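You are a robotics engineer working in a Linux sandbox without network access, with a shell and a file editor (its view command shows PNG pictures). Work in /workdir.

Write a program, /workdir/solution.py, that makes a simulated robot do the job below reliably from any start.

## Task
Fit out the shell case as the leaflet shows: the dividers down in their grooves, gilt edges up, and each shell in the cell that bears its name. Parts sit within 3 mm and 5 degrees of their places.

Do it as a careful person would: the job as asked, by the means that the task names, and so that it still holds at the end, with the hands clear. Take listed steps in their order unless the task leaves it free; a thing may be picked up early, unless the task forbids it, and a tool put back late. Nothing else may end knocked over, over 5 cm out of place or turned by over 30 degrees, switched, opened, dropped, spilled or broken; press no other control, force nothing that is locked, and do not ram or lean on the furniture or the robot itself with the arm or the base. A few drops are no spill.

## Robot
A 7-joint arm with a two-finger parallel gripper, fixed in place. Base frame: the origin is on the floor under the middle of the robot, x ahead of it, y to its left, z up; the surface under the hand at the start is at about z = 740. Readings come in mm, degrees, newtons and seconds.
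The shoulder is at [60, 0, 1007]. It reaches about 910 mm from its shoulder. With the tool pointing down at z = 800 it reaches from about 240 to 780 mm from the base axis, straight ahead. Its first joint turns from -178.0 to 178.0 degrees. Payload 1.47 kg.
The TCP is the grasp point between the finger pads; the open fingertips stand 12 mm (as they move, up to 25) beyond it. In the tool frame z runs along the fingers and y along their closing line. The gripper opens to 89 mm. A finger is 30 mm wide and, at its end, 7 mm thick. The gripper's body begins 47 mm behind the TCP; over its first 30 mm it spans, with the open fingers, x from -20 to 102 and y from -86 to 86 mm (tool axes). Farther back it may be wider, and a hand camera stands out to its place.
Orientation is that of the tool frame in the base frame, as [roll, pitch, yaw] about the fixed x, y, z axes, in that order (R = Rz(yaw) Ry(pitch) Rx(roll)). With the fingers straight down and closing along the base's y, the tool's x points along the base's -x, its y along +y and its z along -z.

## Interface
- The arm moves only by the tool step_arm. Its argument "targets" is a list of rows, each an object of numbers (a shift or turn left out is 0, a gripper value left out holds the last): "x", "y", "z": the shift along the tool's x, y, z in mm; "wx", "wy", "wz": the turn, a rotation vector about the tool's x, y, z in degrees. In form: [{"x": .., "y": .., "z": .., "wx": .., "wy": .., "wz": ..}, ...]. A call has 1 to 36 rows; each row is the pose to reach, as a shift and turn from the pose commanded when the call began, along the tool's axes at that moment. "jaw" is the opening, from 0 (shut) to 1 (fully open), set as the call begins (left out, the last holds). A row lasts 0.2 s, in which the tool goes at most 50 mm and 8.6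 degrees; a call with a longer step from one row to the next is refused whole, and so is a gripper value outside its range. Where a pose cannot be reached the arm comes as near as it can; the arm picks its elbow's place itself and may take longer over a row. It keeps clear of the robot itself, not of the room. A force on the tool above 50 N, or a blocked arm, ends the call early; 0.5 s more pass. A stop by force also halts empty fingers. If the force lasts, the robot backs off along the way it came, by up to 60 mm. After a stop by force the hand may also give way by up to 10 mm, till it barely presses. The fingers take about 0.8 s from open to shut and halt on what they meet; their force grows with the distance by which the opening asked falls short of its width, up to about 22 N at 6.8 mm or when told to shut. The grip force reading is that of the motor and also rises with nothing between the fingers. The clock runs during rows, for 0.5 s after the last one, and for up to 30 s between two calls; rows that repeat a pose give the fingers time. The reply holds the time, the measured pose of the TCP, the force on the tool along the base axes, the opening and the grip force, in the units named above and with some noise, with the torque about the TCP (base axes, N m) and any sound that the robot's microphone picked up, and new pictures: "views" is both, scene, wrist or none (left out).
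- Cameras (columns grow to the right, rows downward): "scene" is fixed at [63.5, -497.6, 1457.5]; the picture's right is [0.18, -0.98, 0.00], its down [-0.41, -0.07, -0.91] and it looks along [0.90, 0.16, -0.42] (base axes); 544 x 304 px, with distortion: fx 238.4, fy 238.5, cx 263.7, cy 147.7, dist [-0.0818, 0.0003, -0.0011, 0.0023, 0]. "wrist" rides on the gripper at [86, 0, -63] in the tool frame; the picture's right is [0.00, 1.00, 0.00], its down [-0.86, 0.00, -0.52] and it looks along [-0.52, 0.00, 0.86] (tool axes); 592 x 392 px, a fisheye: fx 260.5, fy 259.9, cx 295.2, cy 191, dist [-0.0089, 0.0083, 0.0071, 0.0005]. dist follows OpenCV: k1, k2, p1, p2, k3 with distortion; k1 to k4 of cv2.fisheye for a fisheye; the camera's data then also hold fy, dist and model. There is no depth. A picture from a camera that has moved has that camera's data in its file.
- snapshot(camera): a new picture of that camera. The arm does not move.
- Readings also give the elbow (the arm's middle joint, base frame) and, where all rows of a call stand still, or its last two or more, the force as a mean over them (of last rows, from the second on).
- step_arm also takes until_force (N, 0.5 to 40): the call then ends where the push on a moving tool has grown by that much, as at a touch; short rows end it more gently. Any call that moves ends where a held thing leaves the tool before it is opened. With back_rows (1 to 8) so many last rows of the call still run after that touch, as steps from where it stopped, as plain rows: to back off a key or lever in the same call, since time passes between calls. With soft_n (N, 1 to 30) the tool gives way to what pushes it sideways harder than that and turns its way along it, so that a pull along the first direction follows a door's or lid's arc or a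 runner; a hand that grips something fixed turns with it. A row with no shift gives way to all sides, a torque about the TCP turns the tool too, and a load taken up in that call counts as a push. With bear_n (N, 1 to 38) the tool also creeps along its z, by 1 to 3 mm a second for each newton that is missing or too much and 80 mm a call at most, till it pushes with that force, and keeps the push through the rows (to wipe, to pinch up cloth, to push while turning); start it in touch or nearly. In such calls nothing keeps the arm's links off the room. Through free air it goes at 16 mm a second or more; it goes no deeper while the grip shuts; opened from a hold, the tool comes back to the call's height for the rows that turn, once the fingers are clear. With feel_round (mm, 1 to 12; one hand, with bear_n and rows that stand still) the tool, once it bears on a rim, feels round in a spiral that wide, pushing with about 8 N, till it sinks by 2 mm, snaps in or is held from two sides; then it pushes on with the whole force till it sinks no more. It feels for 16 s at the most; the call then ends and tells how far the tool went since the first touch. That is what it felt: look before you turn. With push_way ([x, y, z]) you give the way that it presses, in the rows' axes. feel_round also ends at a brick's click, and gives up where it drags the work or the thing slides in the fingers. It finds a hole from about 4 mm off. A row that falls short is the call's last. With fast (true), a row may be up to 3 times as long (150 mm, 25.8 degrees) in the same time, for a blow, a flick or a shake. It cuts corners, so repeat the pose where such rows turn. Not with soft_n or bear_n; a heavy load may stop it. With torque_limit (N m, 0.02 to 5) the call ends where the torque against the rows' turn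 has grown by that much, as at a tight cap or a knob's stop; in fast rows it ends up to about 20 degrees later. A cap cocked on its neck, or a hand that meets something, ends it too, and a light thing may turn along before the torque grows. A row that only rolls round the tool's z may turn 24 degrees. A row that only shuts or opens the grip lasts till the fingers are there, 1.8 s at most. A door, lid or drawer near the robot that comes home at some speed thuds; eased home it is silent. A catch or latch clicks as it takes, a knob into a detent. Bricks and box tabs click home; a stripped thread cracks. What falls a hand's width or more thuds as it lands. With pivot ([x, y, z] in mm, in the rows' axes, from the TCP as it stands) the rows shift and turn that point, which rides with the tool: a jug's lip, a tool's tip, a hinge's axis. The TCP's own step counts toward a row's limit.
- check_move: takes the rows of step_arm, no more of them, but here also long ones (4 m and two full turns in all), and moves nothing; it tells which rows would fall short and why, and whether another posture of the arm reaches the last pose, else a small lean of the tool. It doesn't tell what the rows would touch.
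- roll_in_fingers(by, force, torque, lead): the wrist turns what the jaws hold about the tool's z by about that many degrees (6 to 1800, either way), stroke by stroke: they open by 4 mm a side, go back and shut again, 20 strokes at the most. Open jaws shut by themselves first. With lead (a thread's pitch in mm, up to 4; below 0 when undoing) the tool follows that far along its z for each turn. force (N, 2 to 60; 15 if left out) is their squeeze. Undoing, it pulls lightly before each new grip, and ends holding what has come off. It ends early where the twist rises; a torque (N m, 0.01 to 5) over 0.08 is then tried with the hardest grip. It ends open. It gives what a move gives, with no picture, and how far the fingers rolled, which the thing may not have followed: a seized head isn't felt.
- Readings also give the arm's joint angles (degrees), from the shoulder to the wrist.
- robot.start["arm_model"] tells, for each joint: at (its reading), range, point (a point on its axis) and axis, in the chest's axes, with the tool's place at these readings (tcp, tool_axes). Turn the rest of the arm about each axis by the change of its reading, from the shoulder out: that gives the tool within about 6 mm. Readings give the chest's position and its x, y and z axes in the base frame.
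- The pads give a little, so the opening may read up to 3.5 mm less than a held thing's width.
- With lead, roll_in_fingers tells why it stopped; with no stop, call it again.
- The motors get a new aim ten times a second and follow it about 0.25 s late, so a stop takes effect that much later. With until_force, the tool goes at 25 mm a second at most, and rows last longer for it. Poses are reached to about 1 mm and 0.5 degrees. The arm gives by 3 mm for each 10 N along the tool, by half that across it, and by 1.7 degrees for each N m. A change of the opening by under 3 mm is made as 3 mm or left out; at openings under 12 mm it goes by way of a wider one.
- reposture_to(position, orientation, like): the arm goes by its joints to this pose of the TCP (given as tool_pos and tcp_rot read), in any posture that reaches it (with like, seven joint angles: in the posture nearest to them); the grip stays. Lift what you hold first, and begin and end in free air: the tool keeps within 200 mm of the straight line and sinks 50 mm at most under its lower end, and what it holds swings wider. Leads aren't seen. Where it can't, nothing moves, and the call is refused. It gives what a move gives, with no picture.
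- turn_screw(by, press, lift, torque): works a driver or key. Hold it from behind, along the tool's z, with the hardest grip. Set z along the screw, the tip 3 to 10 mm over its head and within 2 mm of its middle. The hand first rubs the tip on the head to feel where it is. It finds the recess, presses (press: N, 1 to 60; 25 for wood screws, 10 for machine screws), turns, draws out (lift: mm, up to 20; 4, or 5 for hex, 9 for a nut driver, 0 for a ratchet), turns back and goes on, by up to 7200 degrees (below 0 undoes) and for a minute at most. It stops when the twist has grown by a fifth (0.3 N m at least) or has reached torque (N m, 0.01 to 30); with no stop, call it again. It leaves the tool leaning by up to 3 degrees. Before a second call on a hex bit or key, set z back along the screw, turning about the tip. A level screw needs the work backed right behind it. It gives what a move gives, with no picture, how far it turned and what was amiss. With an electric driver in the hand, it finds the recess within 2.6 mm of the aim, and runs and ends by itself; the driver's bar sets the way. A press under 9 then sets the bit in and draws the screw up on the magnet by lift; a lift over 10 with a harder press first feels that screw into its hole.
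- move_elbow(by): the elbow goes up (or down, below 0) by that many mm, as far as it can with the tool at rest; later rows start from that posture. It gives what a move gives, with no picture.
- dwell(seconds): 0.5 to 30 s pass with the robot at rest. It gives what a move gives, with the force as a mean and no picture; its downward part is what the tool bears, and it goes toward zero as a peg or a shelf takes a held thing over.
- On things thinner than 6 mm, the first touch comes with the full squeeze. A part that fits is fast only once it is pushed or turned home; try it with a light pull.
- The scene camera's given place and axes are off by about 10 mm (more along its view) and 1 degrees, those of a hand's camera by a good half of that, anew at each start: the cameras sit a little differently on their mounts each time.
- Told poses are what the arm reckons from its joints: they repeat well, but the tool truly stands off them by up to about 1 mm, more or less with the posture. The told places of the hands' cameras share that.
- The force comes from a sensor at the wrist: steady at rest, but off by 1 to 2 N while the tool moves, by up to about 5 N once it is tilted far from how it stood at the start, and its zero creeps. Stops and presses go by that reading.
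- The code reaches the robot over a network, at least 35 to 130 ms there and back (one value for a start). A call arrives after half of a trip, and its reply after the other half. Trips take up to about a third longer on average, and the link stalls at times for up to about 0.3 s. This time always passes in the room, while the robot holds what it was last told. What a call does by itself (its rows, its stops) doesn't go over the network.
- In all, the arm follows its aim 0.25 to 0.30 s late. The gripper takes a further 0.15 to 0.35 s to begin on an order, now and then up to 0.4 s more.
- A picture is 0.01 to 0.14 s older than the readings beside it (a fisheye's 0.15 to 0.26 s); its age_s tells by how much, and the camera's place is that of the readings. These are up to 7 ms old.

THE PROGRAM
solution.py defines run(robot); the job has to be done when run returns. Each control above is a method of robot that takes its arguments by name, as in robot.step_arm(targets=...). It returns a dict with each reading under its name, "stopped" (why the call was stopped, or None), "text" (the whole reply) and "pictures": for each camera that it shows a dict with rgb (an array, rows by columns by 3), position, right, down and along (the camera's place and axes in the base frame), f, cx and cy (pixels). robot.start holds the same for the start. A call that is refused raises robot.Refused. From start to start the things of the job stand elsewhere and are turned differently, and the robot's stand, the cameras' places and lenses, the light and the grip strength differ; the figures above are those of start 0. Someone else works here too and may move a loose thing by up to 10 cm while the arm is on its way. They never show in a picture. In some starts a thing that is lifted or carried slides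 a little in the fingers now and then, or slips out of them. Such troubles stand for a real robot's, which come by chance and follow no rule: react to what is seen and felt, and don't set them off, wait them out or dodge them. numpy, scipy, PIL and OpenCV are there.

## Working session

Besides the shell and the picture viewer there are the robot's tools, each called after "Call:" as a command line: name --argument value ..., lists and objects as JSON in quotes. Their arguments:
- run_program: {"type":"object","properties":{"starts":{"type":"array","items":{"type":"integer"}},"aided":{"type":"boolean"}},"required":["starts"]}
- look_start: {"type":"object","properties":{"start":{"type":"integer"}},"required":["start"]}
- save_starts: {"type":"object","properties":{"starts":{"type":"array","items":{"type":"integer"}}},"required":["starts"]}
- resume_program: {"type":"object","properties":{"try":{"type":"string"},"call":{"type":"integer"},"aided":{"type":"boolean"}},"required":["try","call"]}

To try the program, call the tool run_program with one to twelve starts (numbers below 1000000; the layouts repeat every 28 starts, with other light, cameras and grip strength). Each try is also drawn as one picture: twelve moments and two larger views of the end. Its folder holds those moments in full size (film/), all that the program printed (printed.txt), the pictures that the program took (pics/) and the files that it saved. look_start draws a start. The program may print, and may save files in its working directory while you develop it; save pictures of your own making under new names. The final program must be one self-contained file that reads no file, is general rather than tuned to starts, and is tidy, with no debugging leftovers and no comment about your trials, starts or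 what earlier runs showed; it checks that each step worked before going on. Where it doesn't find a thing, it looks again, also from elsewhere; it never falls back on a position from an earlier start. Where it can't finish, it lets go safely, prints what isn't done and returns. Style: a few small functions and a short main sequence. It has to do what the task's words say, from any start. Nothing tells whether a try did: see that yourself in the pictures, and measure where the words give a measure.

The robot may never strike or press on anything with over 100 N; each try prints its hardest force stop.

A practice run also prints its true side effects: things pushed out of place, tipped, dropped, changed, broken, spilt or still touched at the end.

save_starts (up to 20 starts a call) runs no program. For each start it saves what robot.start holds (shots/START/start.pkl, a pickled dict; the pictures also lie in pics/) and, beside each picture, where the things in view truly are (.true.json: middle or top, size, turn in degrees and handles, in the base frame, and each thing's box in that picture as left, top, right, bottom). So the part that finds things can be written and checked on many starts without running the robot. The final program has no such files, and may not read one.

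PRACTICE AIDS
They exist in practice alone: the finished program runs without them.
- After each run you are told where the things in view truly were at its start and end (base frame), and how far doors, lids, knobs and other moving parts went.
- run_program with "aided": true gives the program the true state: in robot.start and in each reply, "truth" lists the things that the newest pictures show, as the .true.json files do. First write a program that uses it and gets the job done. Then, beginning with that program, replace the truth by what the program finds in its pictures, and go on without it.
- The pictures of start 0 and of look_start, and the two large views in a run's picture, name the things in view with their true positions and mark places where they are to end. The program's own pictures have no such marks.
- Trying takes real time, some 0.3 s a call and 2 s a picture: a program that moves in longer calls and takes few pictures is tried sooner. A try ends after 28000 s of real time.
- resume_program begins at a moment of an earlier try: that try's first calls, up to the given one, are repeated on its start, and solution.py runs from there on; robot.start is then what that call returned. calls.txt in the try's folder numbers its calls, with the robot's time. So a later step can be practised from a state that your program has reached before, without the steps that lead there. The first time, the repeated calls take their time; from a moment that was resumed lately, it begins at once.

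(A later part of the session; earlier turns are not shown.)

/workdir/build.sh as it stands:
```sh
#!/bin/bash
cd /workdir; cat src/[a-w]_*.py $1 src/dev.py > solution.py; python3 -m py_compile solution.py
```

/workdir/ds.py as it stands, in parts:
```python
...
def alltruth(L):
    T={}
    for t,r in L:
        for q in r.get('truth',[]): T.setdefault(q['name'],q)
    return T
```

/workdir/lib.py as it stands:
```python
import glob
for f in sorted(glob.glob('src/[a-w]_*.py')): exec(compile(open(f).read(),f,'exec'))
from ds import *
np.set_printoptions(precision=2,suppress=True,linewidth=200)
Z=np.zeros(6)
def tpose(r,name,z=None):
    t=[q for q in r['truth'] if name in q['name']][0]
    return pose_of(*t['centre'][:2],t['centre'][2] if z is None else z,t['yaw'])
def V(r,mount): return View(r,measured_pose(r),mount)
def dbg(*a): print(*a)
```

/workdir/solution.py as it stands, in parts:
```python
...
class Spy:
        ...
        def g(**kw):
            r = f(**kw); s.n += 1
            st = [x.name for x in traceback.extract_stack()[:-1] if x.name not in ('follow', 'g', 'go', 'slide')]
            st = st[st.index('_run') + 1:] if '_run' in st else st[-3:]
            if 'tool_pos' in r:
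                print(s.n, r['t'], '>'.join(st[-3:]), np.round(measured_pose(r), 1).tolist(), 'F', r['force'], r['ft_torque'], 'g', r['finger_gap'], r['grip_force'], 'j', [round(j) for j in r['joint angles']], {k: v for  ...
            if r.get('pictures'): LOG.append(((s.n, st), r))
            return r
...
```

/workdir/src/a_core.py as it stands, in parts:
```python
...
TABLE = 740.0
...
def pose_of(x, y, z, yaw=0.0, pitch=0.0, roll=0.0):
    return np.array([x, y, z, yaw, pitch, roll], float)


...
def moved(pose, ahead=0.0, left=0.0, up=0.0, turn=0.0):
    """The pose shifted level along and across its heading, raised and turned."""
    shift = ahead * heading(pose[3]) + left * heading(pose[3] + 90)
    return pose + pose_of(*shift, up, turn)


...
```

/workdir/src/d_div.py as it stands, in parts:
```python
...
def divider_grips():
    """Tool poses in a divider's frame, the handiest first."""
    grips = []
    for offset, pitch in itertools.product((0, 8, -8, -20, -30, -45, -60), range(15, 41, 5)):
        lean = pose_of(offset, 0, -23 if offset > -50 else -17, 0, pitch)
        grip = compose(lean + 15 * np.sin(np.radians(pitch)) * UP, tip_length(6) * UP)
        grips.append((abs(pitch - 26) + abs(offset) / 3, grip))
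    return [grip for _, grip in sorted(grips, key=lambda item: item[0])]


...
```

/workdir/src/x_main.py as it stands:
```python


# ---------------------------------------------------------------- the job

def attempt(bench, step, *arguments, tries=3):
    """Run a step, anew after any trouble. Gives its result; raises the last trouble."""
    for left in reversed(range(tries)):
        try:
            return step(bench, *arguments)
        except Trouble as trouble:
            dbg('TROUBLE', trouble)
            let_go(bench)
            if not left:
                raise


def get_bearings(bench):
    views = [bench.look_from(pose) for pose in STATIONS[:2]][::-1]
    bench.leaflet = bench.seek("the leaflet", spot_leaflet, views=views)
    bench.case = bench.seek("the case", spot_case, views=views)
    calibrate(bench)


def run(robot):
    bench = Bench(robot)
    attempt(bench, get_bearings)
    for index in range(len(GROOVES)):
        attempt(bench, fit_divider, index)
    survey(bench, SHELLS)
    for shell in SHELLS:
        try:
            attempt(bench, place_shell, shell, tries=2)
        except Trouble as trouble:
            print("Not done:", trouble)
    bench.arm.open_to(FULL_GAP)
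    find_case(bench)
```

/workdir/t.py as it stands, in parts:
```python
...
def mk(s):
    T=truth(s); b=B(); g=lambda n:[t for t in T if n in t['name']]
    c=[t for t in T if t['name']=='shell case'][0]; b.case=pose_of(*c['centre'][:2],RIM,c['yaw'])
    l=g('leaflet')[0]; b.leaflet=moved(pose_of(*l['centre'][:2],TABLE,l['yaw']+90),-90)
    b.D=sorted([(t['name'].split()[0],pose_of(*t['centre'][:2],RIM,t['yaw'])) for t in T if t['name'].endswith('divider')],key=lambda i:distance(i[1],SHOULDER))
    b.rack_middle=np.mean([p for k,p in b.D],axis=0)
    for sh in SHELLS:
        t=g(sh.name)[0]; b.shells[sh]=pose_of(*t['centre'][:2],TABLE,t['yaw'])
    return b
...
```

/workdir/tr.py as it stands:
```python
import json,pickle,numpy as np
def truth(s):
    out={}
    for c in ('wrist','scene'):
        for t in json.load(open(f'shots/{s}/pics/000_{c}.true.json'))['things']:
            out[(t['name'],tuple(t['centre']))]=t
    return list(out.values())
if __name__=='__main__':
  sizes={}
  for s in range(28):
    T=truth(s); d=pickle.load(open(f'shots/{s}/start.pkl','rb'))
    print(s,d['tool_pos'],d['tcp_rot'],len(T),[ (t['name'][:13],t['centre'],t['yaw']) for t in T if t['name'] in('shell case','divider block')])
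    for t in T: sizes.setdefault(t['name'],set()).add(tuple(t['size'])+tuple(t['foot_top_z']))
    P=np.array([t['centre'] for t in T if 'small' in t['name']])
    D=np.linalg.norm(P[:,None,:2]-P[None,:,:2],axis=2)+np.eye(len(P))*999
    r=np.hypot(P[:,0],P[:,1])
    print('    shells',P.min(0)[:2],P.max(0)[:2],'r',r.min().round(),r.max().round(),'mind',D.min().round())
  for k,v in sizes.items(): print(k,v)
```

```bash
cd /workdir && python3 - <<'EOF'
s=open('t.py').read()
s=s.replace('''    l=g('leaflet')[0]; b.leaflet=moved(pose_of(*l['centre'][:2],TABLE,l['yaw']+90),-90)
''','''    l=g('leaflet') or ([v for k,v in alltruth(log(s)).items() if 'leaflet' in k] if s in STARTS else [])
    if l: l=l[0]; b.leaflet=moved(pose_of(*l['centre'][:2],TABLE,l['yaw']+90),-90)
    else: b.leaflet=pose_of(max([800]+[t['centre'][0]+59 for t in g('small') if abs(t['centre'][1]-c['centre'][1])<230]),c['centre'][1],TABLE)
''')
open('t.py','w').write(s)
EOF
cp t.py plan_test.py; python3 t.py | cut -c1-220
```

```text
[('scallop', np.False_, np.True_, array([54.3, 48.8])), ('whelk', np.True_, np.False_, array([58.5, 29.9])), ('cockle', np.False_, np.False_, array([43.8, 47.8])), ('cowrie', np.True_, np.False_, array([47.5, 30.5])), ('
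0 [(-11, 25), (-11, 25), (-12, 30), None, [-10, 10, -20, 20, 30, 40, 50, 60, 70, -80, 80, -90, 90]] scal[r791 p30 s0] . . . . . . . . 1.5
1 [(-6, 15), (-11, 25), (-11, 25), (-11, 25)] . . . . . . . . . 0.2
2 [(-6, 15), (-6, 15), (-11, 25), (-11, 25)] . . . . . . . . . 0.3
3 [(-11, 25), (-11, 25), None, None, [-10, 10, -20, 20, 30, 40, 50, 60, 70, 80, 90]] . . . . . . . . . 1.3
4 [None, None, None, (-11, 25), [40, 50, 60, -70, 70, -80, 80, -90, 90]] scal:10 . . . . . . . . 1.3
5 [(-11, 25), (-11, 25), (-11, 25), (-11, 25)] . . . . . . . . . 0.2
6 [(-11, 25), (-11, 25), (-6, 15), (-11, 25)] . . . . star[r745 p20 s0] . . . . 0.3
7 [(-11, 25), (-9, 20), (-6, 15), (-6, 15)] scal[r833 p40 s0] . cock[r758 p20 s0] . star[r652 p0 s0] moon[r799 p30 s0] . . oliv:10 0.6
8 [(-16, 40), (-11, 25), (-11, 25), (-11, 25)] . . . . . . . . . 0.2
9 [(-14, 35), (-11, 25), (-11, 25), (-11, 25)] scal[r734 p10 s0] . . . . . . . . 0.3
10 [(-11, 25), (-11, 25), (-6, 15), (-11, 25)] . . . . . . . . . 0.2
11 [(-11, 25), (-11, 25), None, (-6, 15), [-10, 10, -20, 20, -30, 30, -40, 40, -50, 50, -60, 60, -70, 70, -80, 80, -90, 90]] . whel:10 . . . . turr:10 . . 1.3
12 [(-11, 25), (-11, 25), None, (-11, 25), [-10, 10, -20, 20, -30, 30, -40, 40, -50, 50, -60, 60, -70, 70, -80, 80, -90, 90]] . . cock:10 . . . . . . 1.4
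13 [(-3, 25), (-11, 25), (-11, 25), (-11, 25)] . whel[r742 p20 s18] . . . . . . . 0.2
14 [(-11, 25), (-9, 20), None, (-1, 20), [-10, 10, -20, 20, -30, 30, -40, 40, -50, 50, -60, 60, -70, 70, -80, 80, -90, 90]] . . . . star[r773 p20 s0] moon[r612 p0 s0] . . . 1.4
15 [(-9, 20), (-9, 20), None, None, [-10, 10, -20, 20, -30, 30, -40, 40, -50, 50, -60, 60, -70, 70, -80, 80, -90, 90]] . . . cowr:20 . moon[r799 p30 s0] turr:10 . oliv:10 1.3
16 [(-11, 25), (-11, 25), (-6, 15), (-9, 20)] . whel:10 . cowr:20 . . . . . 0.2
17 [(-11, 25), (-11, 25), None, (-6, 15), [-10, 10, -20, 20, -30, 30, -40, 40, -50, 50, -60, 60, -70, 70, -80, 80, 90]] . . . . . . . . . 1.2
18 [(-61, 40), (-11, 25), (-9, 20), (-11, 25)] . whel:10 . . . . . . . 0.2
19 [(-11, 25), (-11, 25), (-6, 15), (-9, 20)] . . . . . moon[r730 p10 s0] . . . 0.2
20 [None, None, (-11, 25), (-11, 25), [20, 30, 40, 50, 60, -70, 70, -80, 80, -90, 90]] . . . . . . . . oliv:10 1.2
21 [(-20, 30), (-11, 25), (-11, 25), (-11, 25)] . . . . . . . . . 0.2
22 [None, None, (-11, 25), (-11, 25), []] scal:10 whel[r749 p20 s0] . . star[r757 p10 s0] . . . . 1.6
23 [(-34, 35), (-11, 25), (-6, 15), (-6, 15)] . . . . star[r719 p0 s0] . . . . 0.3
24 [(-3, 25), (-6, 15), (-11, 25), (-11, 25)] . . . . . . . . oliv[r359 p0 s0] 0.2
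25 [(-11, 25), (-11, 25), None, (-9, 20), [-10, 10, 20, 30, 40, 50, 60, 70, -80, 80, -90, 90]] . . . cowr[r777 p30 s54] . . turr[r800 p30 s18] . . 1.3
26 [(-11, 25), (-11, 25), (-11, 25), (-6, 15)] . . . . . . . urch:10 . 0.2
27 [(-11, 25), (-11, 25), (-6, 15), (-6, 15)] . . . . . . . . oliv:10 0.2
```

```bash
cd /workdir && python3 - <<'EOF'
s=open('src/d_div.py').read()
s=s.replace("itertools.product((0, 8, -8, -20, -30, -45, -60), range(15, 41, 5))","itertools.product((13, 6, 0, -8, -20, -30, -45, -60), range(0, 41, 5))")
s=s.replace("grips.append((abs(pitch - 26) + abs(offset) / 3, grip))","grips.append((abs(pitch - 24) + abs(offset - 13 + pitch / 3), grip))")
open('src/d_div.py','w').write(s)
EOF
python3 t.py | cut -c1-90; ./build.sh src/x_main.py
```

```text
[('scallop', np.False_, np.True_, array([54.3, 48.8])), ('whelk', np.True_, np.False_, arr
0 [(-5, 25), (-5, 25), (-3, 20), (9, 10)] scal[r791 p30 s0] . . . . . . . . 0.4
1 [(0, 15), (-5, 25), (-5, 25), (-5, 25)] . . . . . . . . . 0.2
2 [(0, 15), (0, 15), (-5, 25), (-5, 25)] . . . . . . . . . 0.3
3 [(-5, 25), (-5, 25), (11, 5), (11, 5)] . . . . . . . . . 0.3
4 [None, None, None, (-5, 25), [40, 50, 60, -70, 70, -80, 80, -90, 90]] scal:10 . . . . . 
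5 [(-5, 25), (-5, 25), (-5, 25), (-5, 25)] . . . . . . . . . 0.2
6 [(-5, 25), (-5, 25), (0, 15), (-5, 25)] . . . . star[r745 p20 s0] . . . . 0.3
7 [(-5, 25), (-3, 20), (0, 15), (0, 15)] scal[r833 p40 s0] . cock[r758 p20 s0] . star[r652
8 [(-16, 40), (-5, 25), (-5, 25), (-5, 25)] . . . . . . . . . 0.2
9 [(-14, 35), (-5, 25), (-5, 25), (-5, 25)] scal[r734 p10 s0] . . . . . . . . 0.3
10 [(-5, 25), (-5, 25), (0, 15), (-5, 25)] . . . . . . . . . 0.2
11 [(-5, 25), (-5, 25), (9, 10), (0, 15)] . whel:10 . . . . turr:10 . . 0.3
12 [(-5, 25), (-5, 25), (9, 10), (-5, 25)] . . cock:10 . . . . . . 0.3
13 [(-5, 25), (-5, 25), (-5, 25), (-5, 25)] . whel[r742 p20 s18] . . . . . . . 0.2
14 [(-5, 25), (-3, 20), (7, 15), (-3, 20)] . . . . star[r773 p20 s0] moon[r612 p0 s0] . . 
15 [(-3, 20), (-3, 20), (7, 15), (9, 10)] . . . cowr:20 . moon[r799 p30 s0] turr:10 . oliv
16 [(-5, 25), (-5, 25), (0, 15), (-3, 20)] . whel:10 . cowr:20 . . . . . 0.2
17 [(-5, 25), (-5, 25), (9, 10), (0, 15)] . . . . . . . . . 0.2
18 [(-61, 40), (-5, 25), (-3, 20), (-5, 25)] . whel:10 . . . . . . . 0.2
19 [(-5, 25), (-5, 25), (0, 15), (-3, 20)] . . . . . moon[r730 p10 s0] . . . 0.2
20 [None, None, (-5, 25), (-5, 25), [20, 30, 40, 50, 60, -70, 70, -80, 80, -90, 90]] . . .
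21 [(-14, 35), (-5, 25), (-5, 25), (-5, 25)] . . . . . . . . . 0.2
22 [(9, 10), (9, 10), (-5, 25), (-5, 25)] scal:10 whel[r749 p20 s0] . . star[r757 p10 s0] 
23 [(-24, 40), (-5, 25), (0, 15), (0, 15)] . . . . star[r719 p0 s0] . . . . 0.3
24 [(-5, 25), (0, 15), (-5, 25), (-5, 25)] . . . . . . . . oliv[r359 p0 s0] 0.2
25 [(-5, 25), (-5, 25), (9, 10), (-3, 20)] . . . cowr[r777 p30 s54] . . turr[r800 p30 s18]
26 [(-5, 25), (-5, 25), (-5, 25), (0, 15)] . . . . . . . urch:10 . 0.2
27 [(-5, 25), (-5, 25), (0, 15), (0, 15)] . . . . . . . . oliv:10 0.2
```

Call:
run_program --starts '[1,5,4,7]'

```text
start 1: the program crashed; ended at 280 s after 212 calls; force stops 0; side effects: none; picture: runs/012_start1/film.png
truly, at the start (base frame, mm): shell case middle [568.0, 157.0, 757.0], turned 173.0 degrees; long divider middle [578.0, 493.0, 760.0], turned 4.0 degrees; long divider middle [582.0, 445.0, 760.0], turned 4.0 degrees; short divider middle [586.0, 397.0, 760.0], turned 4.0 degrees; short divider middle [589.0, 349.0, 760.0], turned 4.0 degrees; small scallop shell middle [540.0, -251.0, 747.0], turned -96.0 degrees; small whelk shell middle [715.0, -43.0, 753.0], turned 41.0 degrees; small cockle shell middle [380.0, -157.0, 750.0], turned -125.0 degrees; small cowrie shell middle [316.0, -18.0, 750.0], turned 74.0 degrees; small red starfish middle [756.0, 55.0, 747.0], turned 7.0 degrees; small moon snail shell middle [637.0, -19.0, 750.0], turned 155.0 degrees; small turret shell middle [642.0, -120.0, 749.0], turned 61.0 degrees; small urchin shell middle [319.0, 72.0, 751.0], turned 147.0 degrees; small olive shell middle [444.0, -80.0, 750.0], turned -148.0 degrees
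truly, at the end (base frame, mm): shell case middle [568.0, 157.0, 757.0], turned 173.0 degrees; long divider middle [564.0, 123.0, 760.0], turned -7.0 degrees; long divider middle [582.0, 445.0, 760.0], turned 4.0 degrees; short divider middle [586.0, 397.0, 760.0], turned 4.0 degrees; short divider middle [589.0, 349.0, 760.0], turned 4.0 degrees; small scallop shell middle [540.0, -251.0, 747.0], turned -96.0 degrees; small whelk shell middle [715.0, -43.0, 753.0], turned 41.0 degrees; small cowrie shell middle [316.0, -18.0, 750.0], turned 74.0 degrees; small red starfish middle [756.0, 55.0, 747.0], turned 7.0 degrees; small moon snail shell middle [637.0, -19.0, 750.0], turned 155.0 degrees; small turret shell middle [642.0, -120.0, 749.0], turned 61.0 degrees; small urchin shell middle [319.0, 72.0, 751.0], turned 147.0 degrees; divider block middle [584.0, 421.0, 747.0], turned 4.0 degrees; shell case leaflet middle [906.0, 158.0, 873.0], turned -87.0 degrees
Traceback (most recent call last):
  File "solution.py", line 1250, in run
    _run(Spy(robot))
    ~~~~^^^^^^^^^^^^
  File "solution.py", line 1212, in run
    attempt(bench, fit_divider, index)
    ~~~~~~~^^^^^^^^^^^^^^^^^^^^^^^^^^^
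  File "solution.py", line 1193, in attempt
    return step(bench, *arguments)
  File "solution.py", line 812, in fit_divider
    lower_divider(arm, seat)
    ~~~~~~~~~~~~~^^^^^^^^^^^
  File "solution.py", line 790, in lower_divider
    raise Trouble("the divider does not go into its groove")
<run_path>.Trouble: the divider does not go into its groove

start 5: the program crashed; ended at 169 s after 117 calls; force stops 0; side effects: none; picture: runs/012_start5/film.png
truly, at the start (base frame, mm): shell case middle [495.0, 272.0, 757.0], turned -180.0 degrees; long divider middle [440.0, 593.0, 760.0], turned -3.0 degrees; long divider middle [437.0, 545.0, 760.0], turned -3.0 degrees; short divider middle [435.0, 498.0, 760.0], turned -3.0 degrees; short divider middle [432.0, 450.0, 760.0], turned -3.0 degrees; small scallop shell middle [470.0, -87.0, 747.0], turned -52.0 degrees; small whelk shell middle [678.0, 197.0, 753.0], turned -118.0 degrees; small cockle shell middle [643.0, 48.0, 750.0], turned 84.0 degrees; small cowrie shell middle [383.0, 10.0, 750.0], turned -73.0 degrees; small red starfish middle [750.0, -18.0, 747.0], turned 170.0 degrees; small moon snail shell middle [555.0, 23.0, 750.0], turned 80.0 degrees; small turret shell middle [703.0, 98.0, 749.0], turned 86.0 degrees; small urchin shell middle [566.0, -166.0, 751.0], turned 41.0 degrees; small olive shell middle [441.0, 87.0, 750.0], turned -111.0 degrees; divider block middle [436.0, 522.0, 747.0], turned -3.0 degrees; shell case leaflet middle [888.0, 267.0, 873.0], turned -90.0 degrees
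truly, at the end (base frame, mm): shell case middle [495.0, 272.0, 757.0], turned -180.0 degrees; long divider middle [495.0, 237.0, 760.0], turned -180.0 degrees; long divider middle [495.0, 306.0, 760.0], turned 0.0 degrees; short divider middle [435.0, 496.0, 760.0], turned -3.0 degrees; short divider middle [432.0, 447.0, 760.0], turned -3.0 degrees; small scallop shell middle [470.0, -87.0, 747.0], turned -52.0 degrees; small whelk shell middle [678.0, 197.0, 753.0], turned -118.0 degrees; small cockle shell middle [643.0, 48.0, 750.0], turned 84.0 degrees; small cowrie shell middle [383.0, 10.0, 750.0], turned -73.0 degrees; small red starfish middle [750.0, -18.0, 747.0], turned 170.0 degrees; small moon snail shell middle [555.0, 23.0, 750.0], turned 80.0 degrees; small turret shell middle [703.0, 98.0, 749.0], turned 86.0 degrees; small urchin shell middle [566.0, -166.0, 751.0], turned 41.0 degrees; small olive shell middle [441.0, 87.0, 750.0], turned -111.0 degrees; divider block middle [436.0, 520.0, 747.0], turned -3.0 degrees
Traceback (most recent call last):
  File "solution.py", line 1250, in run
    _run(Spy(robot))
    ~~~~^^^^^^^^^^^^
  File "solution.py", line 1212, in run
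    attempt(bench, fit_divider, index)
    ~~~~~~~^^^^^^^^^^^^^^^^^^^^^^^^^^^
  File "solution.py", line 1193, in attempt
    return step(bench, *arguments)
  File "solution.py", line 808, in fit_divider
    grip = fetch_divider(bench, kind, groove, len(GROOVES) - index)
  File "solution.py", line 735, in fetch_divider
    raise Trouble(f"there is no {kind} divider in the rack")
<run_path>.Trouble: there is no long divider in the rack

start 4: the program crashed; ended at 138 s after 85 calls; force stops 0; side effects: none; picture: runs/012_start4/film.png
truly, at the start (base frame, mm): shell case middle [596.0, 304.0, 757.0], turned -92.0 degrees; long divider middle [602.0, 646.0, 760.0], turned -32.0 degrees; long divider middle [577.0, 605.0, 760.0], turned -32.0 degrees; short divider middle [552.0, 564.0, 760.0], turned -32.0 degrees; short divider middle [527.0, 523.0, 760.0], turned -32.0 degrees; small scallop shell middle [349.0, -36.0, 747.0], turned 134.0 degrees; small whelk shell middle [540.0, 136.0, 753.0], turned 171.0 degrees; small cockle shell middle [761.0, 15.0, 750.0], turned -138.0 degrees; small cowrie shell middle [364.0, 79.0, 750.0], turned -135.0 degrees; small red starfish middle [718.0, 116.0, 747.0], turned -45.0 degrees; small moon snail shell middle [496.0, 72.0, 750.0], turned -105.0 degrees; small turret shell middle [679.0, -57.0, 749.0], turned 173.0 degrees; small urchin shell middle [580.0, 65.0, 751.0], turned 79.0 degrees; small olive shell middle [428.0, 213.0, 750.0], turned 91.0 degrees
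truly, at the end (base frame, mm): shell case middle [596.0, 304.0, 757.0], turned -92.0 degrees; long divider middle [630.0, 302.0, 760.0], turned 88.0 degrees; long divider middle [563.0, 608.0, 760.0], turned 7.0 degrees; short divider middle [567.0, 560.0, 760.0], turned 8.0 degrees; short divider middle [575.0, 513.0, 760.0], turned 8.0 degrees; small cockle shell middle [761.0, 15.0, 750.0], turned -138.0 degrees; small red starfish middle [718.0, 116.0, 747.0], turned -45.0 degrees; small turret shell middle [679.0, -57.0, 749.0], turned 173.0 degrees; small urchin shell middle [580.0, 65.0, 751.0], turned 79.0 degrees; small olive shell middle [428.0, 213.0, 750.0], turned 91.0 degrees; divider block middle [564.0, 584.0, 747.0], turned 8.0 degrees; shell case leaflet middle [892.0, 308.0, 873.0], turned -91.0 degrees
Traceback (most recent call last):
  File "solution.py", line 1250, in run
    _run(Spy(robot))
    ~~~~^^^^^^^^^^^^
  File "solution.py", line 1212, in run
    attempt(bench, fit_divider, index)
    ~~~~~~~^^^^^^^^^^^^^^^^^^^^^^^^^^^
  File "solution.py", line 1193, in attempt
    return step(bench, *arguments)
  File "solution.py", line 808, in fit_divider
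    grip = fetch_divider(bench, kind, groove, len(GROOVES) - index)
  File "solution.py", line 732, in fetch_divider
    racked = racked_dividers(bench, left)
  File "solution.py", line 646, in racked_dividers
    line = bench.seek("the rack", lambda view: spot_rack(view, bench.case), bench.rack)
  File "solution.py", line 521, in seek
    for view in itertools.chain(views, close, map(self.look_from, STATIONS)):
                ~~~~~~~~~~~~~~~^^^^^^^^^^^^^^^^^^^^^^^^^^^^^^^^^^^^^^^^^^^^^
  File "solution.py", line 520, in <genexpr>
    close = (self.look_down(near, 260) for _ in range(near is not None))
             ~~~~~~~~~~~~~~^^^^^^^^^^^
  File "solution.py", line 515, in look_down
    return self.look_from(pose)
           ~~~~~~~~~~~~~~^^^^^^
  File "solution.py", line 505, in look_from
    self.arm.travel(pose, CRUISE)
    ~~~~~~~~~~~~~~~^^^^^^^^^^^^^^
  File "solution.py", line 262, in travel
    self.go(pose)
    ~~~~~~~^^^^^^
  File "solution.py", line 252, in go
    raise Trouble(f"the arm stopped on its way: {self.reply['stopped']}")
<run_path>.Trouble: the arm stopped on its way: None

start 7: the program crashed; ended at 122 s after 82 calls; force stops 0; side effects: none; picture: runs/012_start7/film.png
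truly, at the start (base frame, mm): shell case middle [605.0, 0.0, 757.0], turned -90.0 degrees; long divider middle [553.0, 331.0, 760.0], turned 8.0 degrees; long divider middle [560.0, 283.0, 760.0], turned 8.0 degrees; short divider middle [567.0, 236.0, 760.0], turned 8.0 degrees; short divider middle [574.0, 188.0, 760.0], turned 8.0 degrees; small scallop shell middle [830.0, -319.0, 747.0], turned -6.0 degrees; small whelk shell middle [630.0, -299.0, 753.0], turned 5.0 degrees; small cockle shell middle [795.0, -186.0, 750.0], turned 119.0 degrees; small cowrie shell middle [399.0, -282.0, 750.0], turned -137.0 degrees; small red starfish middle [679.0, -204.0, 747.0], turned 78.0 degrees; small moon snail shell middle [759.0, -388.0, 750.0], turned -11.0 degrees; small turret shell middle [425.0, -83.0, 749.0], turned -41.0 degrees; small urchin shell middle [562.0, -360.0, 751.0], turned -156.0 degrees; small olive shell middle [772.0, -87.0, 750.0], turned -34.0 degrees
truly, at the end (base frame, mm): shell case middle [605.0, 0.0, 757.0], turned -90.0 degrees; long divider middle [640.0, 0.0, 760.0], turned 90.0 degrees; long divider middle [560.0, 283.0, 760.0], turned 8.0 degrees; short divider middle [567.0, 236.0, 760.0], turned 8.0 degrees; short divider middle [574.0, 188.0, 760.0], turned 8.0 degrees; small scallop shell middle [830.0, -319.0, 747.0], turned -6.0 degrees; small whelk shell middle [630.0, -299.0, 753.0], turned 5.0 degrees; small cockle shell middle [795.0, -186.0, 750.0], turned 119.0 degrees; small cowrie shell middle [399.0, -282.0, 750.0], turned -137.0 degrees; small red starfish middle [679.0, -204.0, 747.0], turned 78.0 degrees; small moon snail shell middle [759.0, -388.0, 750.0], turned -11.0 degrees; small urchin shell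 middle [562.0, -360.0, 751.0], turned -156.0 degrees; small olive shell middle [772.0, -87.0, 750.0], turned -34.0 degrees; divider block middle [563.0, 260.0, 747.0], turned 8.0 degrees
Traceback (most recent call last):
  File "solution.py", line 1250, in run
    _run(Spy(robot))
    ~~~~^^^^^^^^^^^^
  File "solution.py", line 1212, in run
    attempt(bench, fit_divider, index)
    ~~~~~~~^^^^^^^^^^^^^^^^^^^^^^^^^^^
  File "solution.py", line 1193, in attempt
    return step(bench, *arguments)
  File "solution.py", line 808, in fit_divider
    grip = fetch_divider(bench, kind, groove, len(GROOVES) - index)
  File "solution.py", line 735, in fetch_divider
    raise Trouble(f"there is no {kind} divider in the rack")
<run_path>.Trouble: there is no long divider in the rack
```

```bash
cd /workdir && wc -l solution.py src/*; for s in 1 5 4 7; do echo == $s; head -30 runs/012_start$s/dbg.txt | cut -c1-150; done; tail -8 runs/012_start4/calls_log.txt | cut -c1-250
```

```text
  1252 solution.py
   279 src/a_core.py
   114 src/b_fit.py
   199 src/c_case.py
   228 src/d_div.py
    32 src/dev.py
   118 src/e_shellsee.py
   246 src/f_shellmove.py
    27 src/x_collect.py
    53 src/x_grip.py
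    53 src/x_ins.py
    36 src/x_main.py
     7 src/x_up.py
  2644 total
== 1
44 held [ 0.7 -0.8  0.  -0.2 -0.  -0. ] 5.9
48   lower (0, 0) -1.5 [-0.9, -0.9, 3.6] [0.08, 0.25, -0.03]
58 seated -4.0 [-0.1 -0.2  0.   0.2 -0.   0. ]
58 TROUBLE the long divider is not down in its groove
84 held [-0.2 -0.1 -0.  -0.1 -0.   0. ] 5.9
87   lower (0, 0) 27.6 [0.0, -0.6, 0.9] [0.06, 0.01, 0.02]
90   lower (0, 0) 27.5 [0.2, -0.5, 0.5] [0.06, 0.02, 0.01]
93   lower (0, 0.8) 27.7 [0.2, -0.2, 0.9] [0.03, 0.03, 0.01]
96   lower (0, -0.8) 27.9 [0.5, -0.5, 0.3] [0.06, 0.01, 0.03]
99   lower (1.2, 0) 27.8 [0.2, -0.4, 0.4] [0.05, 0.01, 0.01]
102   lower (-1.2, 0) 27.5 [0.0, -0.6, 0.5] [0.07, -0.02, 0.02]
105   lower (1.2, 0.8) 27.7 [0.5, -0.4, 0.6] [0.06, 0.06, 0.01]
108   lower (-1.2, -0.8) 27.7 [-0.1, -0.5, 0.5] [0.03, -0.06, -0.01]
111   lower (1.2, -0.8) 27.7 [0.2, -0.9, 0.4] [0.11, 0.01, 0.03]
114   lower (-1.2, 0.8) 27.6 [0.1, -0.4, 0.9] [0.05, -0.02, 0.02]
117   lower (0, 1.6) 27.6 [0.2, -0.2, 0.7] [0.02, -0.01, 0.01]
120   lower (0, -1.6) 27.6 [-0.1, -0.6, 1.1] [0.05, -0.04, 0.01]
123   lower (2.5, 0) 27.6 [-0.2, -0.8, 0.9] [0.09, -0.06, 0.02]
126   lower (-2.5, 0) 27.6 [0.4, -0.9, 0.4] [0.11, 0.01, 0.05]
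127 TROUBLE the divider does not go into its groove
162 held [ 0.4 -0.1  0.  -0.1 -0.   0. ] 5.9
165   lower (0, 0) 27.7 [0.4, -0.8, 0.4] [0.11, 0.06, 0.03]
168   lower (0, 0) 27.7 [0.5, -0.8, 0.1] [0.11, 0.05, 0.02]
171   lower (0, 0.8) 27.9 [0.1, -0.7, 0.7] [0.1, -0.01, 0.02]
174   lower (0, -0.8) 27.6 [0.0, -0.7, 0.5] [0.08, -0.04, 0.02]
177   lower (1.2, 0) 27.4 [0.6, -0.7, 0.2] [0.11, 0.08, 0.03]
180   lower (-1.2, 0) 27.4 [0.5, -0.6, 0.8] [0.1, 0.16, 0.03]
183   lower (1.2, 0.8) 27.5 [0.2, -0.5, 0.3] [0.04, -0.02, 0.0]
186   lower (-1.2, -0.8) 27.3 [0.6, -0.7, 0.3] [0.09, 0.04, 0.01]
189   lower (1.2, -0.8) 27.4 [0.6, -0.5, 0.2] [0.06, 0.06, 0.01]
== 5
45 held [-2.8  0.6 -0.   0.3 -0.   0. ] 5.9
49   lower (0, 0) 0.1 [1.2, -1.1, 0.0] [0.14, 0.29, -0.13]
59 seated -0.3 [-0.2 -0.4  0.   0.2 -0.   0. ]
76 held [ 0.6 -1.5 -0.   0.4 -0.   0. ] 5.9
80   lower (0, 0) -1.5 [-1.0, 0.8, 2.4] [-0.1, -0.19, -0.02]
90 seated -4.0 None
90 TROUBLE the long divider is not down in its groove
103 TROUBLE there is no long divider in the rack
116 TROUBLE there is no long divider in the rack
== 4
62 held [ 1.3  1.5  0.   0.3 -0.   0. ] 6.1
65   lower (0, 0) 32.7 [-0.6, 0.7, 0.3] [-0.12, -0.07, -0.06]
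69   lower (0, 0) 0.8 [1.7, 1.0, -0.7] [-0.07, -0.04, -0.01]
80 seated -4.0 [ 0.4 -0.6  0.   0.1 -0.   0. ]
80 TROUBLE the long divider is not down in its groove
82 TROUBLE the arm stopped on its way: None
84 TROUBLE the arm stopped on its way: None
== 7
35 TROUBLE the long divider is no longer where it was
54 held [-0.2 -0.6 -0.  -0.   0.  -0. ] 6.1
58   lower (0, 0) -1.5 [-1.2, -0.3, 3.0] [0.02, 0.0, -0.08]
68 seated -4.0 [ 0.3  0.2  0.   0.1 -0.   0. ]
68 TROUBLE the long divider is not down in its groove
81 TROUBLE there is no long divider in the rack
78 128.9 look_down>look_from>travel [599.2, 261.6, 851.2, 88.3, 40.1, -0.4] e [-2.2, -0.2, 1.2, -0.0] F [-0.1, 0.3, 0.6] [-0.1, -0.02, -0.01] g 88.5 0.1 j [31, 65, -48, 65, -94, -82, 66] {}  
79 131.6 look_down>look_from>travel [549.5, 275.9, 877.5, 28.9, 25.4, -0.1] e [-1.9, 0.3, 0.9, -0.5] F [-0.5, 0.0, -0.8] [0.03, -0.11, -0.01] g 88.5 0.0 j [73, 52, -74, 98, -107, -55, 128] {}  
80 132.7 look_down>look_from>look [549.7, 275.8, 877.4, 29.1, 25.3, -0.2] e [-1.1, 0.1, 0.6, -0.2] F [-0.7, 0.0, -0.9] [0.02, -0.15, -0.02] g 88.5 0.0 j [73, 52, -74, 98, -107, -55, 128] {}  
81 133.7 attempt>let_go>withdraw [549.7, 275.8, 877.4, 29.1, 25.3, -0.2] e [-1.1, 0.1, 0.6, -0.2] F [-0.5, 0.0, -0.8] [0.02, -0.14, -0.01] g 88.5 0.1 j [73, 52, -74, 98, -107, -55, 128] {}  
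82 135.8 look_down>look_from>travel [534.8, 473.2, 899.0, 43.8, 25.2, -0.0] e [2.7, -69.9, -7.6, -5.3] F [-0.6, -0.3, -0.4] [0.06, -0.1, -0.02] g 88.5 0.1 j [54, 74, -74, 25, -105, -74, 166] {}  [('out of reach, approached as far as the a', 'row 6 (r
83 136.7 attempt>let_go>withdraw [535.0, 473.2, 899.3, 43.8, 25.3, -0.0] e [0.2, 0.0, 0.3, -0.0] F [-0.7, -0.2, -0.4] [0.05, -0.11, -0.02] g 88.5 0.0 j [54, 74, -74, 25, -105, -74, 166] {}  
84 137.5 look_down>look_from>travel [534.8, 473.5, 899.1, 43.9, 25.3, -0.1] e [2.7, -69.6, -7.5, -5.2] F [0.1, -0.3, 0.0] [0.04, -0.02, 0.01] g 88.5 0.0 j [57, 73, -76, 29, -103, -74, 164] {}  [('out of reach, approached as far as the a', 'row 1 (row
85 138.4 attempt>let_go>withdraw [534.1, 474.2, 898.9, 44.0, 25.3, 0.0] e [-0.7, 0.7, -0.2, 0.1] F [-0.3, 0.0, -0.4] [0.02, -0.07, -0.02] g 88.5 0.0 j [56, 73, -76, 29, -103, -74, 164] {}  
```

```bash
cd /workdir && sed -n '48,57p' runs/012_start1/calls_log.txt | cut -c1-210;  echo; sed -n '30,78p' runs/012_start4/calls_log.txt | cut -c1-200
```

```text
48 77.9 fit_divider>lower_divider>feel_down [563.4, 122.8, 779.4, -7.2, 14.8, -0.0] e [0.6, 0.3, 1.9, -0.1] F [-0.9, -0.9, 3.6] [0.08, 0.25, -0.03] g 5.9 27.6 j [12, 21, 1, 130, -20, 16, 39] {'until_force': 5} 
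49 79.4 attempt>fit_divider>open_to [563.5, 122.8, 777.3, -7.2, 14.8, -0.0] e [0.7, 0.3, -0.2, -0.1] F [0.0, -0.6, 0.3] [0.08, 0.03, 0.03] g 14.0 0.0 j [12, 21, 1, 130, -20, 16, 39] {'jaw': 0.15730337078651685}
50 80.8 attempt>fit_divider>press_divider [562.3, 122.8, 816.3, -7.2, 14.8, 0.1] e [-0.5, 0.3, -0.3, -0.1] F [0.1, -0.4, 0.2] [0.07, 0.04, 0.02] g 14.0 0.0 j [10, 15, 4, 130, -17, 22, 36] {}  
51 82.3 fit_divider>press_divider>open_to [562.5, 122.8, 816.4, -7.2, 14.8, 0.1] e [-0.3, 0.3, -0.2, -0.1] F [0.0, -0.6, 0.1] [0.09, 0.02, 0.02] g 0.0 22.4 j [11, 15, 4, 130, -17, 22, 36] {'jaw': 0.0}  
52 83.7 fit_divider>press_divider>feel_down [562.8, 122.7, 806.4, -7.2, 14.8, -0.0] e [-0.0, 0.2, -0.2, -0.1] F [0.2, -0.4, 0.3] [0.06, 0.04, 0.02] g 0.0 22.3 j [11, 17, 3, 130, -18, 20, 37] {'until_force': 8} 
53 85.5 fit_divider>press_divider>feel_down [563.6, 123.4, 801.1, -7.2, 14.9, 0.1] e [0.8, 0.9, 3.5, -0.1] F [-1.4, -0.5, 6.7] [0.03, 0.16, 0.02] g 0.0 22.3 j [11, 18, 3, 130, -18, 20, 37] {'until_force': 8}  
54 86.6 fit_divider>press_divider>withdraw [563.3, 123.2, 813.7, -7.2, 14.9, 0.1] e [0.5, 0.7, -0.3, -0.1] F [0.1, -0.2, 0.0] [0.03, 0.01, 0.01] g 0.0 22.9 j [11, 16, 3, 130, -17, 21, 36] {}  
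55 88.4 attempt>fit_divider>open_to [562.3, 122.7, 813.4, -7.2, 14.9, 0.1] e [-0.5, 0.2, -0.6, -0.1] F [0.1, -0.3, 0.1] [0.05, 0.02, 0.01] g 88.8 0.0 j [11, 16, 3, 130, -17, 21, 36] {'jaw': 1.0}  
56 89.3 look_down>look_from>travel [562.1, 122.7, 849.5, -7.2, 14.9, 0.1] e [-0.7, 0.2, -0.5, -0.1] F [0.1, -0.5, 0.1] [0.08, 0.03, 0.03] g 88.8 0.1 j [10, 11, 5, 129, -14, 27, 34] {}  
57 90.7 look_down>look_from>travel [503.7, 137.3, 885.9, 17.2, 15.2, -0.1] e [-0.5, 0.3, -1.0, 0.2] F [0.2, -0.6, 0.2] [0.1, 0.04, 0.04] g 88.8 0.0 j [8, -3, 10, 140, 1, 28, -1] {}  

30 50.3 look_down>look_from>travel [516.7, 524.5, 886.0, 49.2, 24.8, -0.1] e [0.4, 0.2, -0.6, 0.2] F [-0.8, 0.1, -0.3] [0.01, -0.14, -0.05] g 88.9 0.1 j [55, 33, -7, 94, 7, 28, -5] {}  
31 51.3 look_down>look_from>look [516.4, 524.4, 886.3, 49.2, 24.9, -0.1] e [-0.0, 0.0, -0.1, 0.2] F [-0.8, 0.1, -0.3] [0.01, -0.12, -0.04] g 88.9 0.0 j [55, 33, -7, 94, 7, 28, -5] {}  
32 55.0 turn_rack>grip_divider>open_to [516.4, 524.4, 886.3, 49.2, 24.9, -0.1] e [-0.0, 0.0, -0.1, 0.2] F [-0.9, 0.2, -0.3] [-0.01, -0.14, -0.05] g 50.2 0.0 j [55, 33, -7, 94, 7, 28, -5] {'jaw': 0.561
33 57.9 grip_divider>look_from>travel [522.1, 525.9, 849.7, -31.8, 25.0, 0.3] e [-0.5, 0.9, -0.3, -0.2] F [-0.5, -0.6, -0.7] [0.06, -0.12, 0.04] g 50.2 0.0 j [75, 59, -36, 59, 6, 66, 84] {}  
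34 58.8 grip_divider>look_from>travel [522.5, 525.8, 840.6, -31.6, 25.1, 0.2] e [-0.1, 0.8, 0.6, -0.0] F [-0.5, -0.8, -0.6] [0.1, -0.12, 0.05] g 50.2 0.0 j [75, 60, -36, 60, 6, 65, 84] {}  
35 59.8 grip_divider>look_from>look [522.3, 525.7, 840.4, -31.6, 25.0, 0.2] e [-0.2, 0.4, 0.2, -0.0] F [-0.2, -0.8, -0.8] [0.09, -0.09, 0.05] g 50.2 0.1 j [75, 60, -36, 60, 6, 64, 84] {}  
36 61.5 turn_rack>grip_divider>open_to [522.3, 525.7, 840.4, -31.6, 25.0, 0.2] e [-0.2, 0.4, 0.2, -0.0] F [-0.5, -0.8, -1.0] [0.09, -0.12, 0.06] g 28.1 0.0 j [75, 60, -36, 60, 6, 64, 84] {'jaw': 0.314
37 62.5 fetch_divider>turn_rack>grip_divider [522.1, 524.7, 809.6, -31.6, 25.1, 0.1] e [-0.1, -0.4, -0.4, -0.3] F [-0.5, -0.9, -1.7] [0.08, -0.15, 0.05] g 28.1 0.1 j [75, 62, -36, 61, 6, 61, 85] {}  
38 65.2 fetch_divider>turn_rack>grip_divider [521.9, 524.9, 779.1, -31.6, 25.0, 0.2] e [-0.3, -0.2, -0.9, -0.3] F [-0.5, -0.4, -1.1] [0.03, -0.15, 0.05] g 28.1 0.0 j [75, 64, -35, 62, 7, 59, 86] {'unt
39 66.9 grip_divider>close_on>open_to [521.9, 525.1, 779.4, -31.6, 25.0, 0.2] e [-0.3, 0.0, -0.6, -0.3] F [-0.2, -0.3, -1.1] [0.06, -0.14, 0.05] g 6.1 27.7 j [75, 64, -35, 62, 7, 59, 86] {'jaw': 0.0} 
40 71.3 fit_divider>fetch_divider>turn_rack [569.9, 511.8, 779.9, 8.4, 24.9, -0.0] e [-0.0, -0.1, -0.1, -0.3] F [-0.7, -0.5, -1.0] [0.07, -0.12, -0.14] g 6.1 27.0 j [66, 54, -24, 80, 4, 30, 43] {'unti
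41 73.0 fetch_divider>turn_rack>open_to [570.0, 511.8, 779.9, 8.5, 24.9, -0.0] e [0.1, -0.1, -0.1, -0.2] F [-0.8, -1.0, -1.0] [0.14, -0.18, 0.07] g 28.1 0.0 j [66, 54, -24, 80, 4, 30, 43] {'jaw': 0.31
42 74.2 fetch_divider>turn_rack>withdraw [569.3, 512.0, 813.3, 8.5, 24.9, -0.0] e [-0.6, 0.1, -0.7, -0.2] F [-0.5, -0.1, -0.6] [0.01, -0.1, 0.0] g 28.1 0.1 j [66, 51, -25, 80, 3, 33, 42] {}  
43 75.3 look_down>look_from>travel [570.3, 511.8, 850.4, 8.4, 25.0, 0.1] e [0.4, -0.1, 0.4, -0.3] F [-0.6, 0.1, -0.6] [-0.01, -0.14, -0.02] g 28.1 0.1 j [67, 47, -25, 80, 2, 37, 42] {}  
44 77.1 look_down>look_from>travel [530.1, 544.6, 906.4, 49.3, 25.0, -0.2] e [-0.0, -0.4, -0.2, 0.1] F [-0.9, 0.1, -0.2] [0.0, -0.14, -0.06] g 28.1 0.1 j [53, 36, -5, 86, 4, 33, -3] {}  
45 78.2 look_down>look_from>look [529.7, 545.0, 906.4, 49.2, 25.0, -0.1] e [-0.4, 0.1, -0.1, -0.0] F [-0.9, 0.2, -0.4] [0.0, -0.15, -0.06] g 28.1 0.1 j [53, 36, -5, 86, 4, 33, -2] {}  
46 79.5 look_down>look_from>travel [536.7, 476.2, 886.4, 45.0, 25.2, -0.1] e [-0.9, 0.4, -0.2, 0.1] F [-0.9, 0.0, -0.6] [0.02, -0.15, -0.04] g 28.1 0.1 j [50, 29, -6, 101, 5, 25, -4] {}  
47 80.5 look_down>look_from>look [537.2, 475.9, 886.4, 45.0, 25.1, -0.2] e [-0.2, -0.0, -0.1, 0.1] F [-0.8, 0.3, -0.5] [-0.02, -0.14, -0.05] g 28.1 0.1 j [50, 29, -6, 101, 5, 25, -3] {}  
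48 82.8 fetch_divider>grip_divider>open_to [537.1, 475.9, 886.4, 45.0, 25.1, -0.2] e [-0.3, -0.0, -0.1, 0.1] F [-1.0, 0.2, -0.7] [0.01, -0.17, -0.05] g 50.2 0.1 j [50, 29, -6, 101, 5, 25, -3] {'jaw': 
49 84.9 grip_divider>look_from>travel [533.5, 650.8, 850.5, 7.6, 40.0, -0.1] e [0.1, -0.0, 0.5, -0.1] F [-1.2, -0.3, -0.7] [0.05, -0.24, 0.01] g 50.2 0.1 j [76, 70, -37, 47, 0, 45, 61] {}  
50 85.7 grip_divider>look_from>travel [533.4, 651.3, 840.3, 7.6, 40.0, 0.0] e [-0.0, 0.5, 0.5, -0.1] F [-1.6, -0.2, -1.3] [0.06, -0.31, 0.0] g 50.2 0.1 j [76, 71, -37, 47, 0, 44, 61] {}  
51 86.8 grip_divider>look_from>look [533.3, 651.0, 839.5, 7.7, 40.0, -0.1] e [-0.1, 0.0, -0.4, 0.0] F [-1.4, -0.3, -1.5] [0.05, -0.31, 0.01] g 50.2 0.1 j [76, 71, -37, 47, 0, 44, 61] {}  
52 88.5 fetch_divider>grip_divider>open_to [533.2, 651.1, 839.6, 7.7, 40.0, -0.1] e [-0.2, 0.1, -0.3, 0.0] F [-1.3, -0.3, -1.6] [0.07, -0.31, 0.02] g 28.1 0.1 j [76, 71, -37, 47, 0, 44, 61] {'jaw': 0.
53 89.5 fit_divider>fetch_divider>grip_divider [533.0, 651.4, 809.1, 7.7, 39.9, -0.2] e [-0.7, -0.6, -0.7, 0.3] F [-1.1, -0.7, -1.7] [0.1, -0.28, 0.05] g 28.1 0.1 j [75, 74, -37, 46, 0, 42, 63] {}  
54 92.2 fit_divider>fetch_divider>grip_divider [533.2, 651.9, 779.3, 7.7, 40.0, -0.1] e [-0.5, -0.1, -0.5, 0.3] F [-1.2, -0.6, -1.0] [0.09, -0.23, 0.05] g 28.1 0.0 j [74, 78, -36, 44, 0, 41, 64] {'unt
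55 94.0 grip_divider>close_on>open_to [533.3, 651.7, 779.1, 7.7, 40.0, -0.1] e [-0.4, -0.3, -0.7, 0.3] F [-1.1, -0.6, -1.1] [0.11, -0.25, 0.07] g 6.1 27.2 j [74, 78, -36, 44, 0, 41, 64] {'jaw': 0.0}  
56 95.3 run>attempt>fit_divider [533.6, 651.4, 794.0, 7.7, 39.9, -0.1] e [-0.1, -0.6, -0.8, 0.3] F [-1.2, -0.4, -1.5] [0.06, -0.26, 0.01] g 6.1 27.5 j [75, 76, -36, 45, 0, 42, 64] {}  
57 96.6 run>attempt>fit_divider [533.4, 651.2, 828.7, 7.7, 39.9, -0.1] e [-0.3, -0.8, -1.1, 0.3] F [-1.0, -0.4, -1.4] [0.06, -0.22, 0.02] g 6.1 27.9 j [75, 72, -36, 47, 0, 44, 62] {}  
58 99.2 fit_divider>aim_divider>travel [413.0, 486.4, 829.9, 7.7, 40.0, -0.1] e [0.4, 1.0, 0.1, 0.3] F [-1.2, -0.4, -1.3] [0.06, -0.24, 0.02] g 6.1 26.9 j [112, 42, -56, 119, -7, 14, 70] {}  
59 102.9 fit_divider>aim_divider>travel [598.8, 262.7, 828.2, 87.9, 40.2, 0.4] e [-0.4, -0.6, -0.8, -0.6] F [-0.5, 1.2, 0.1] [-0.17, -0.07, -0.05] g 6.1 27.3 j [15, 60, -14, 62, -121, -66, 71] {}  
60 104.2 fit_divider>aim_divider>travel [626.8, 277.0, 828.4, 88.3, 40.2, -0.1] e [-2.0, -0.8, -0.6, -0.2] F [-0.5, 0.7, 0.3] [-0.14, -0.06, -0.06] g 6.1 27.0 j [19, 76, -35, 36, -104, -78, 80] {}  
61 105.2 fit_divider>aim_divider>travel [627.9, 277.1, 823.8, 88.3, 40.0, 0.1] e [-0.9, -0.7, -1.0, -0.2] F [-0.5, 0.5, -0.2] [-0.07, -0.06, -0.05] g 6.1 27.3 j [18, 80, -38, 28, -100, -80, 84] {}  
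62 106.4 fit_divider>aim_divider>look [627.9, 277.2, 823.7, 88.2, 40.0, 0.2] e [-0.6, -0.4, -0.8, -0.2] F [-0.3, 0.7, 0.1] [-0.12, -0.05, -0.04] g 6.1 26.7 j [18, 80, -38, 28, -100, -80, 84] {}  
63 107.7 attempt>fit_divider>aim_divider [629.2, 275.9, 812.5, 88.3, 40.0, -0.1] e [-1.4, -0.1, -0.3, -0.0] F [-0.4, 0.6, 0.3] [-0.12, -0.06, -0.05] g 6.1 27.6 j [19, 81, -44, 29, -94, -80, 82] {}  
64 108.7 attempt>fit_divider>lower_divider [629.2, 276.0, 812.6, 88.3, 40.0, -0.1] e [-1.4, 0.0, -0.2, -0.0] F [-0.6, 0.7, 0.5] [-0.15, -0.08, -0.06] g 6.1 27.2 j [19, 81, -44, 29, -94, -80, 82] {}  
65 109.6 fit_divider>lower_divider>feel_down [629.2, 276.0, 812.5, 88.3, 40.0, -0.1] e [-1.4, 0.0, 27.7, -0.0] F [-0.6, 0.7, 0.3] [-0.12, -0.07, -0.06] g 6.1 27.3 j [19, 81, -44, 29, -94, -80, 82] {'u
66 110.6 attempt>fit_divider>lower_divider [629.0, 275.9, 814.6, 88.2, 40.0, -0.1] e [-0.2, -0.1, 0.1, -0.1] F [-0.2, 0.4, 0.2] [-0.1, -0.03, -0.03] g 6.1 27.7 j [20, 81, -47, 31, -92, -81, 81] {}  
67 111.6 attempt>fit_divider>lower_divider [628.2, 275.7, 812.1, 88.2, 40.0, -0.1] e [-2.4, -0.2, -0.7, -0.1] F [-0.2, 0.7, 0.0] [-0.09, -0.03, -0.01] g 6.1 27.6 j [21, 80, -47, 33, -92, -81, 80] {}  
68 114.3 fit_divider>lower_divider>feel_down [629.1, 275.9, 785.8, 88.4, 40.1, -0.4] e [-1.5, -0.0, 1.0, 0.1] F [3.9, 1.8, 1.7] [-0.13, -0.09, -0.01] g 6.1 27.2 j [20, 84, -48, 32, -89, -80, 79] {'unt
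69 116.2 fit_divider>lower_divider>feel_down [629.0, 275.8, 780.6, 88.2, 40.1, -0.2] e [-1.6, -0.1, 2.3, -0.1] F [1.7, 1.0, -0.7] [-0.07, -0.04, -0.01] g 6.1 26.9 j [18, 87, -48, 24, -90, -80, 83] {'u
70 117.6 attempt>fit_divider>open_to [629.0, 275.8, 781.0, 88.2, 40.1, -0.2] e [-1.6, -0.1, 0.4, -0.1] F [-0.1, 0.5, 0.7] [-0.12, -0.02, 0.0] g 14.1 0.1 j [18, 87, -48, 24, -90, -80, 83] {'jaw': 0.157
71 119.1 attempt>fit_divider>press_divider [628.7, 276.0, 818.7, 88.2, 40.1, -0.2] e [-1.9, 0.1, 1.2, -0.1] F [-0.6, 0.5, 0.4] [-0.09, -0.08, -0.06] g 14.1 0.1 j [21, 80, -48, 33, -90, -82, 81] {}  
72 120.5 fit_divider>press_divider>open_to [628.9, 276.0, 818.4, 88.3, 40.1, -0.2] e [-1.7, 0.1, 0.9, -0.0] F [-0.5, 0.8, 0.4] [-0.12, -0.06, -0.06] g 0.0 22.3 j [21, 80, -48, 33, -90, -82, 81] {'jaw'
73 122.0 fit_divider>press_divider>feel_down [628.9, 275.9, 807.6, 88.2, 40.1, -0.2] e [-1.7, -0.0, 0.1, -0.1] F [-0.7, 0.8, 0.6] [-0.15, -0.09, -0.07] g 0.0 22.5 j [21, 81, -48, 33, -90, -81, 80] {'u
74 123.8 fit_divider>press_divider>feel_down [629.4, 275.8, 801.9, 88.4, 40.2, -0.4] e [-1.2, -0.1, 3.4, 0.1] F [-0.4, 0.0, 4.8] [-0.13, 0.0, -0.01] g 0.0 22.4 j [21, 82, -48, 32, -90, -80, 80] {'unti
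75 124.9 fit_divider>press_divider>withdraw [629.2, 275.8, 814.8, 88.2, 40.1, -0.2] e [-1.4, -0.1, 0.8, -0.1] F [-0.7, 0.6, 0.0] [-0.07, -0.09, -0.07] g 0.0 22.8 j [21, 81, -48, 32, -90, -81, 81] {}  
76 127.0 attempt>fit_divider>open_to [629.0, 276.0, 814.9, 88.3, 40.1, -0.2] e [-1.6, 0.1, 0.9, -0.0] F [-0.7, 0.7, 0.0] [-0.07, -0.08, -0.06] g 88.5 0.1 j [21, 81, -48, 32, -90, -81, 81] {'jaw': 1.0}
77 127.8 look_down>look_from>travel [628.9, 276.1, 850.0, 88.2, 40.0, -0.2] e [-1.7, 0.2, -0.0, -0.1] F [-0.5, 0.7, 0.1] [-0.1, -0.07, -0.05] g 88.5 0.0 j [19, 80, -49, 26, -91, -84, 86] {}  
78 128.9 look_down>look_from>travel [599.2, 261.6, 851.2, 88.3, 40.1, -0.4] e [-2.2, -0.2, 1.2, -0.0] F [-0.1, 0.3, 0.6] [-0.1, -0.02, -0.01] g 88.5 0.1 j [31, 65, -48, 65, -94, -82, 66] {}  
```

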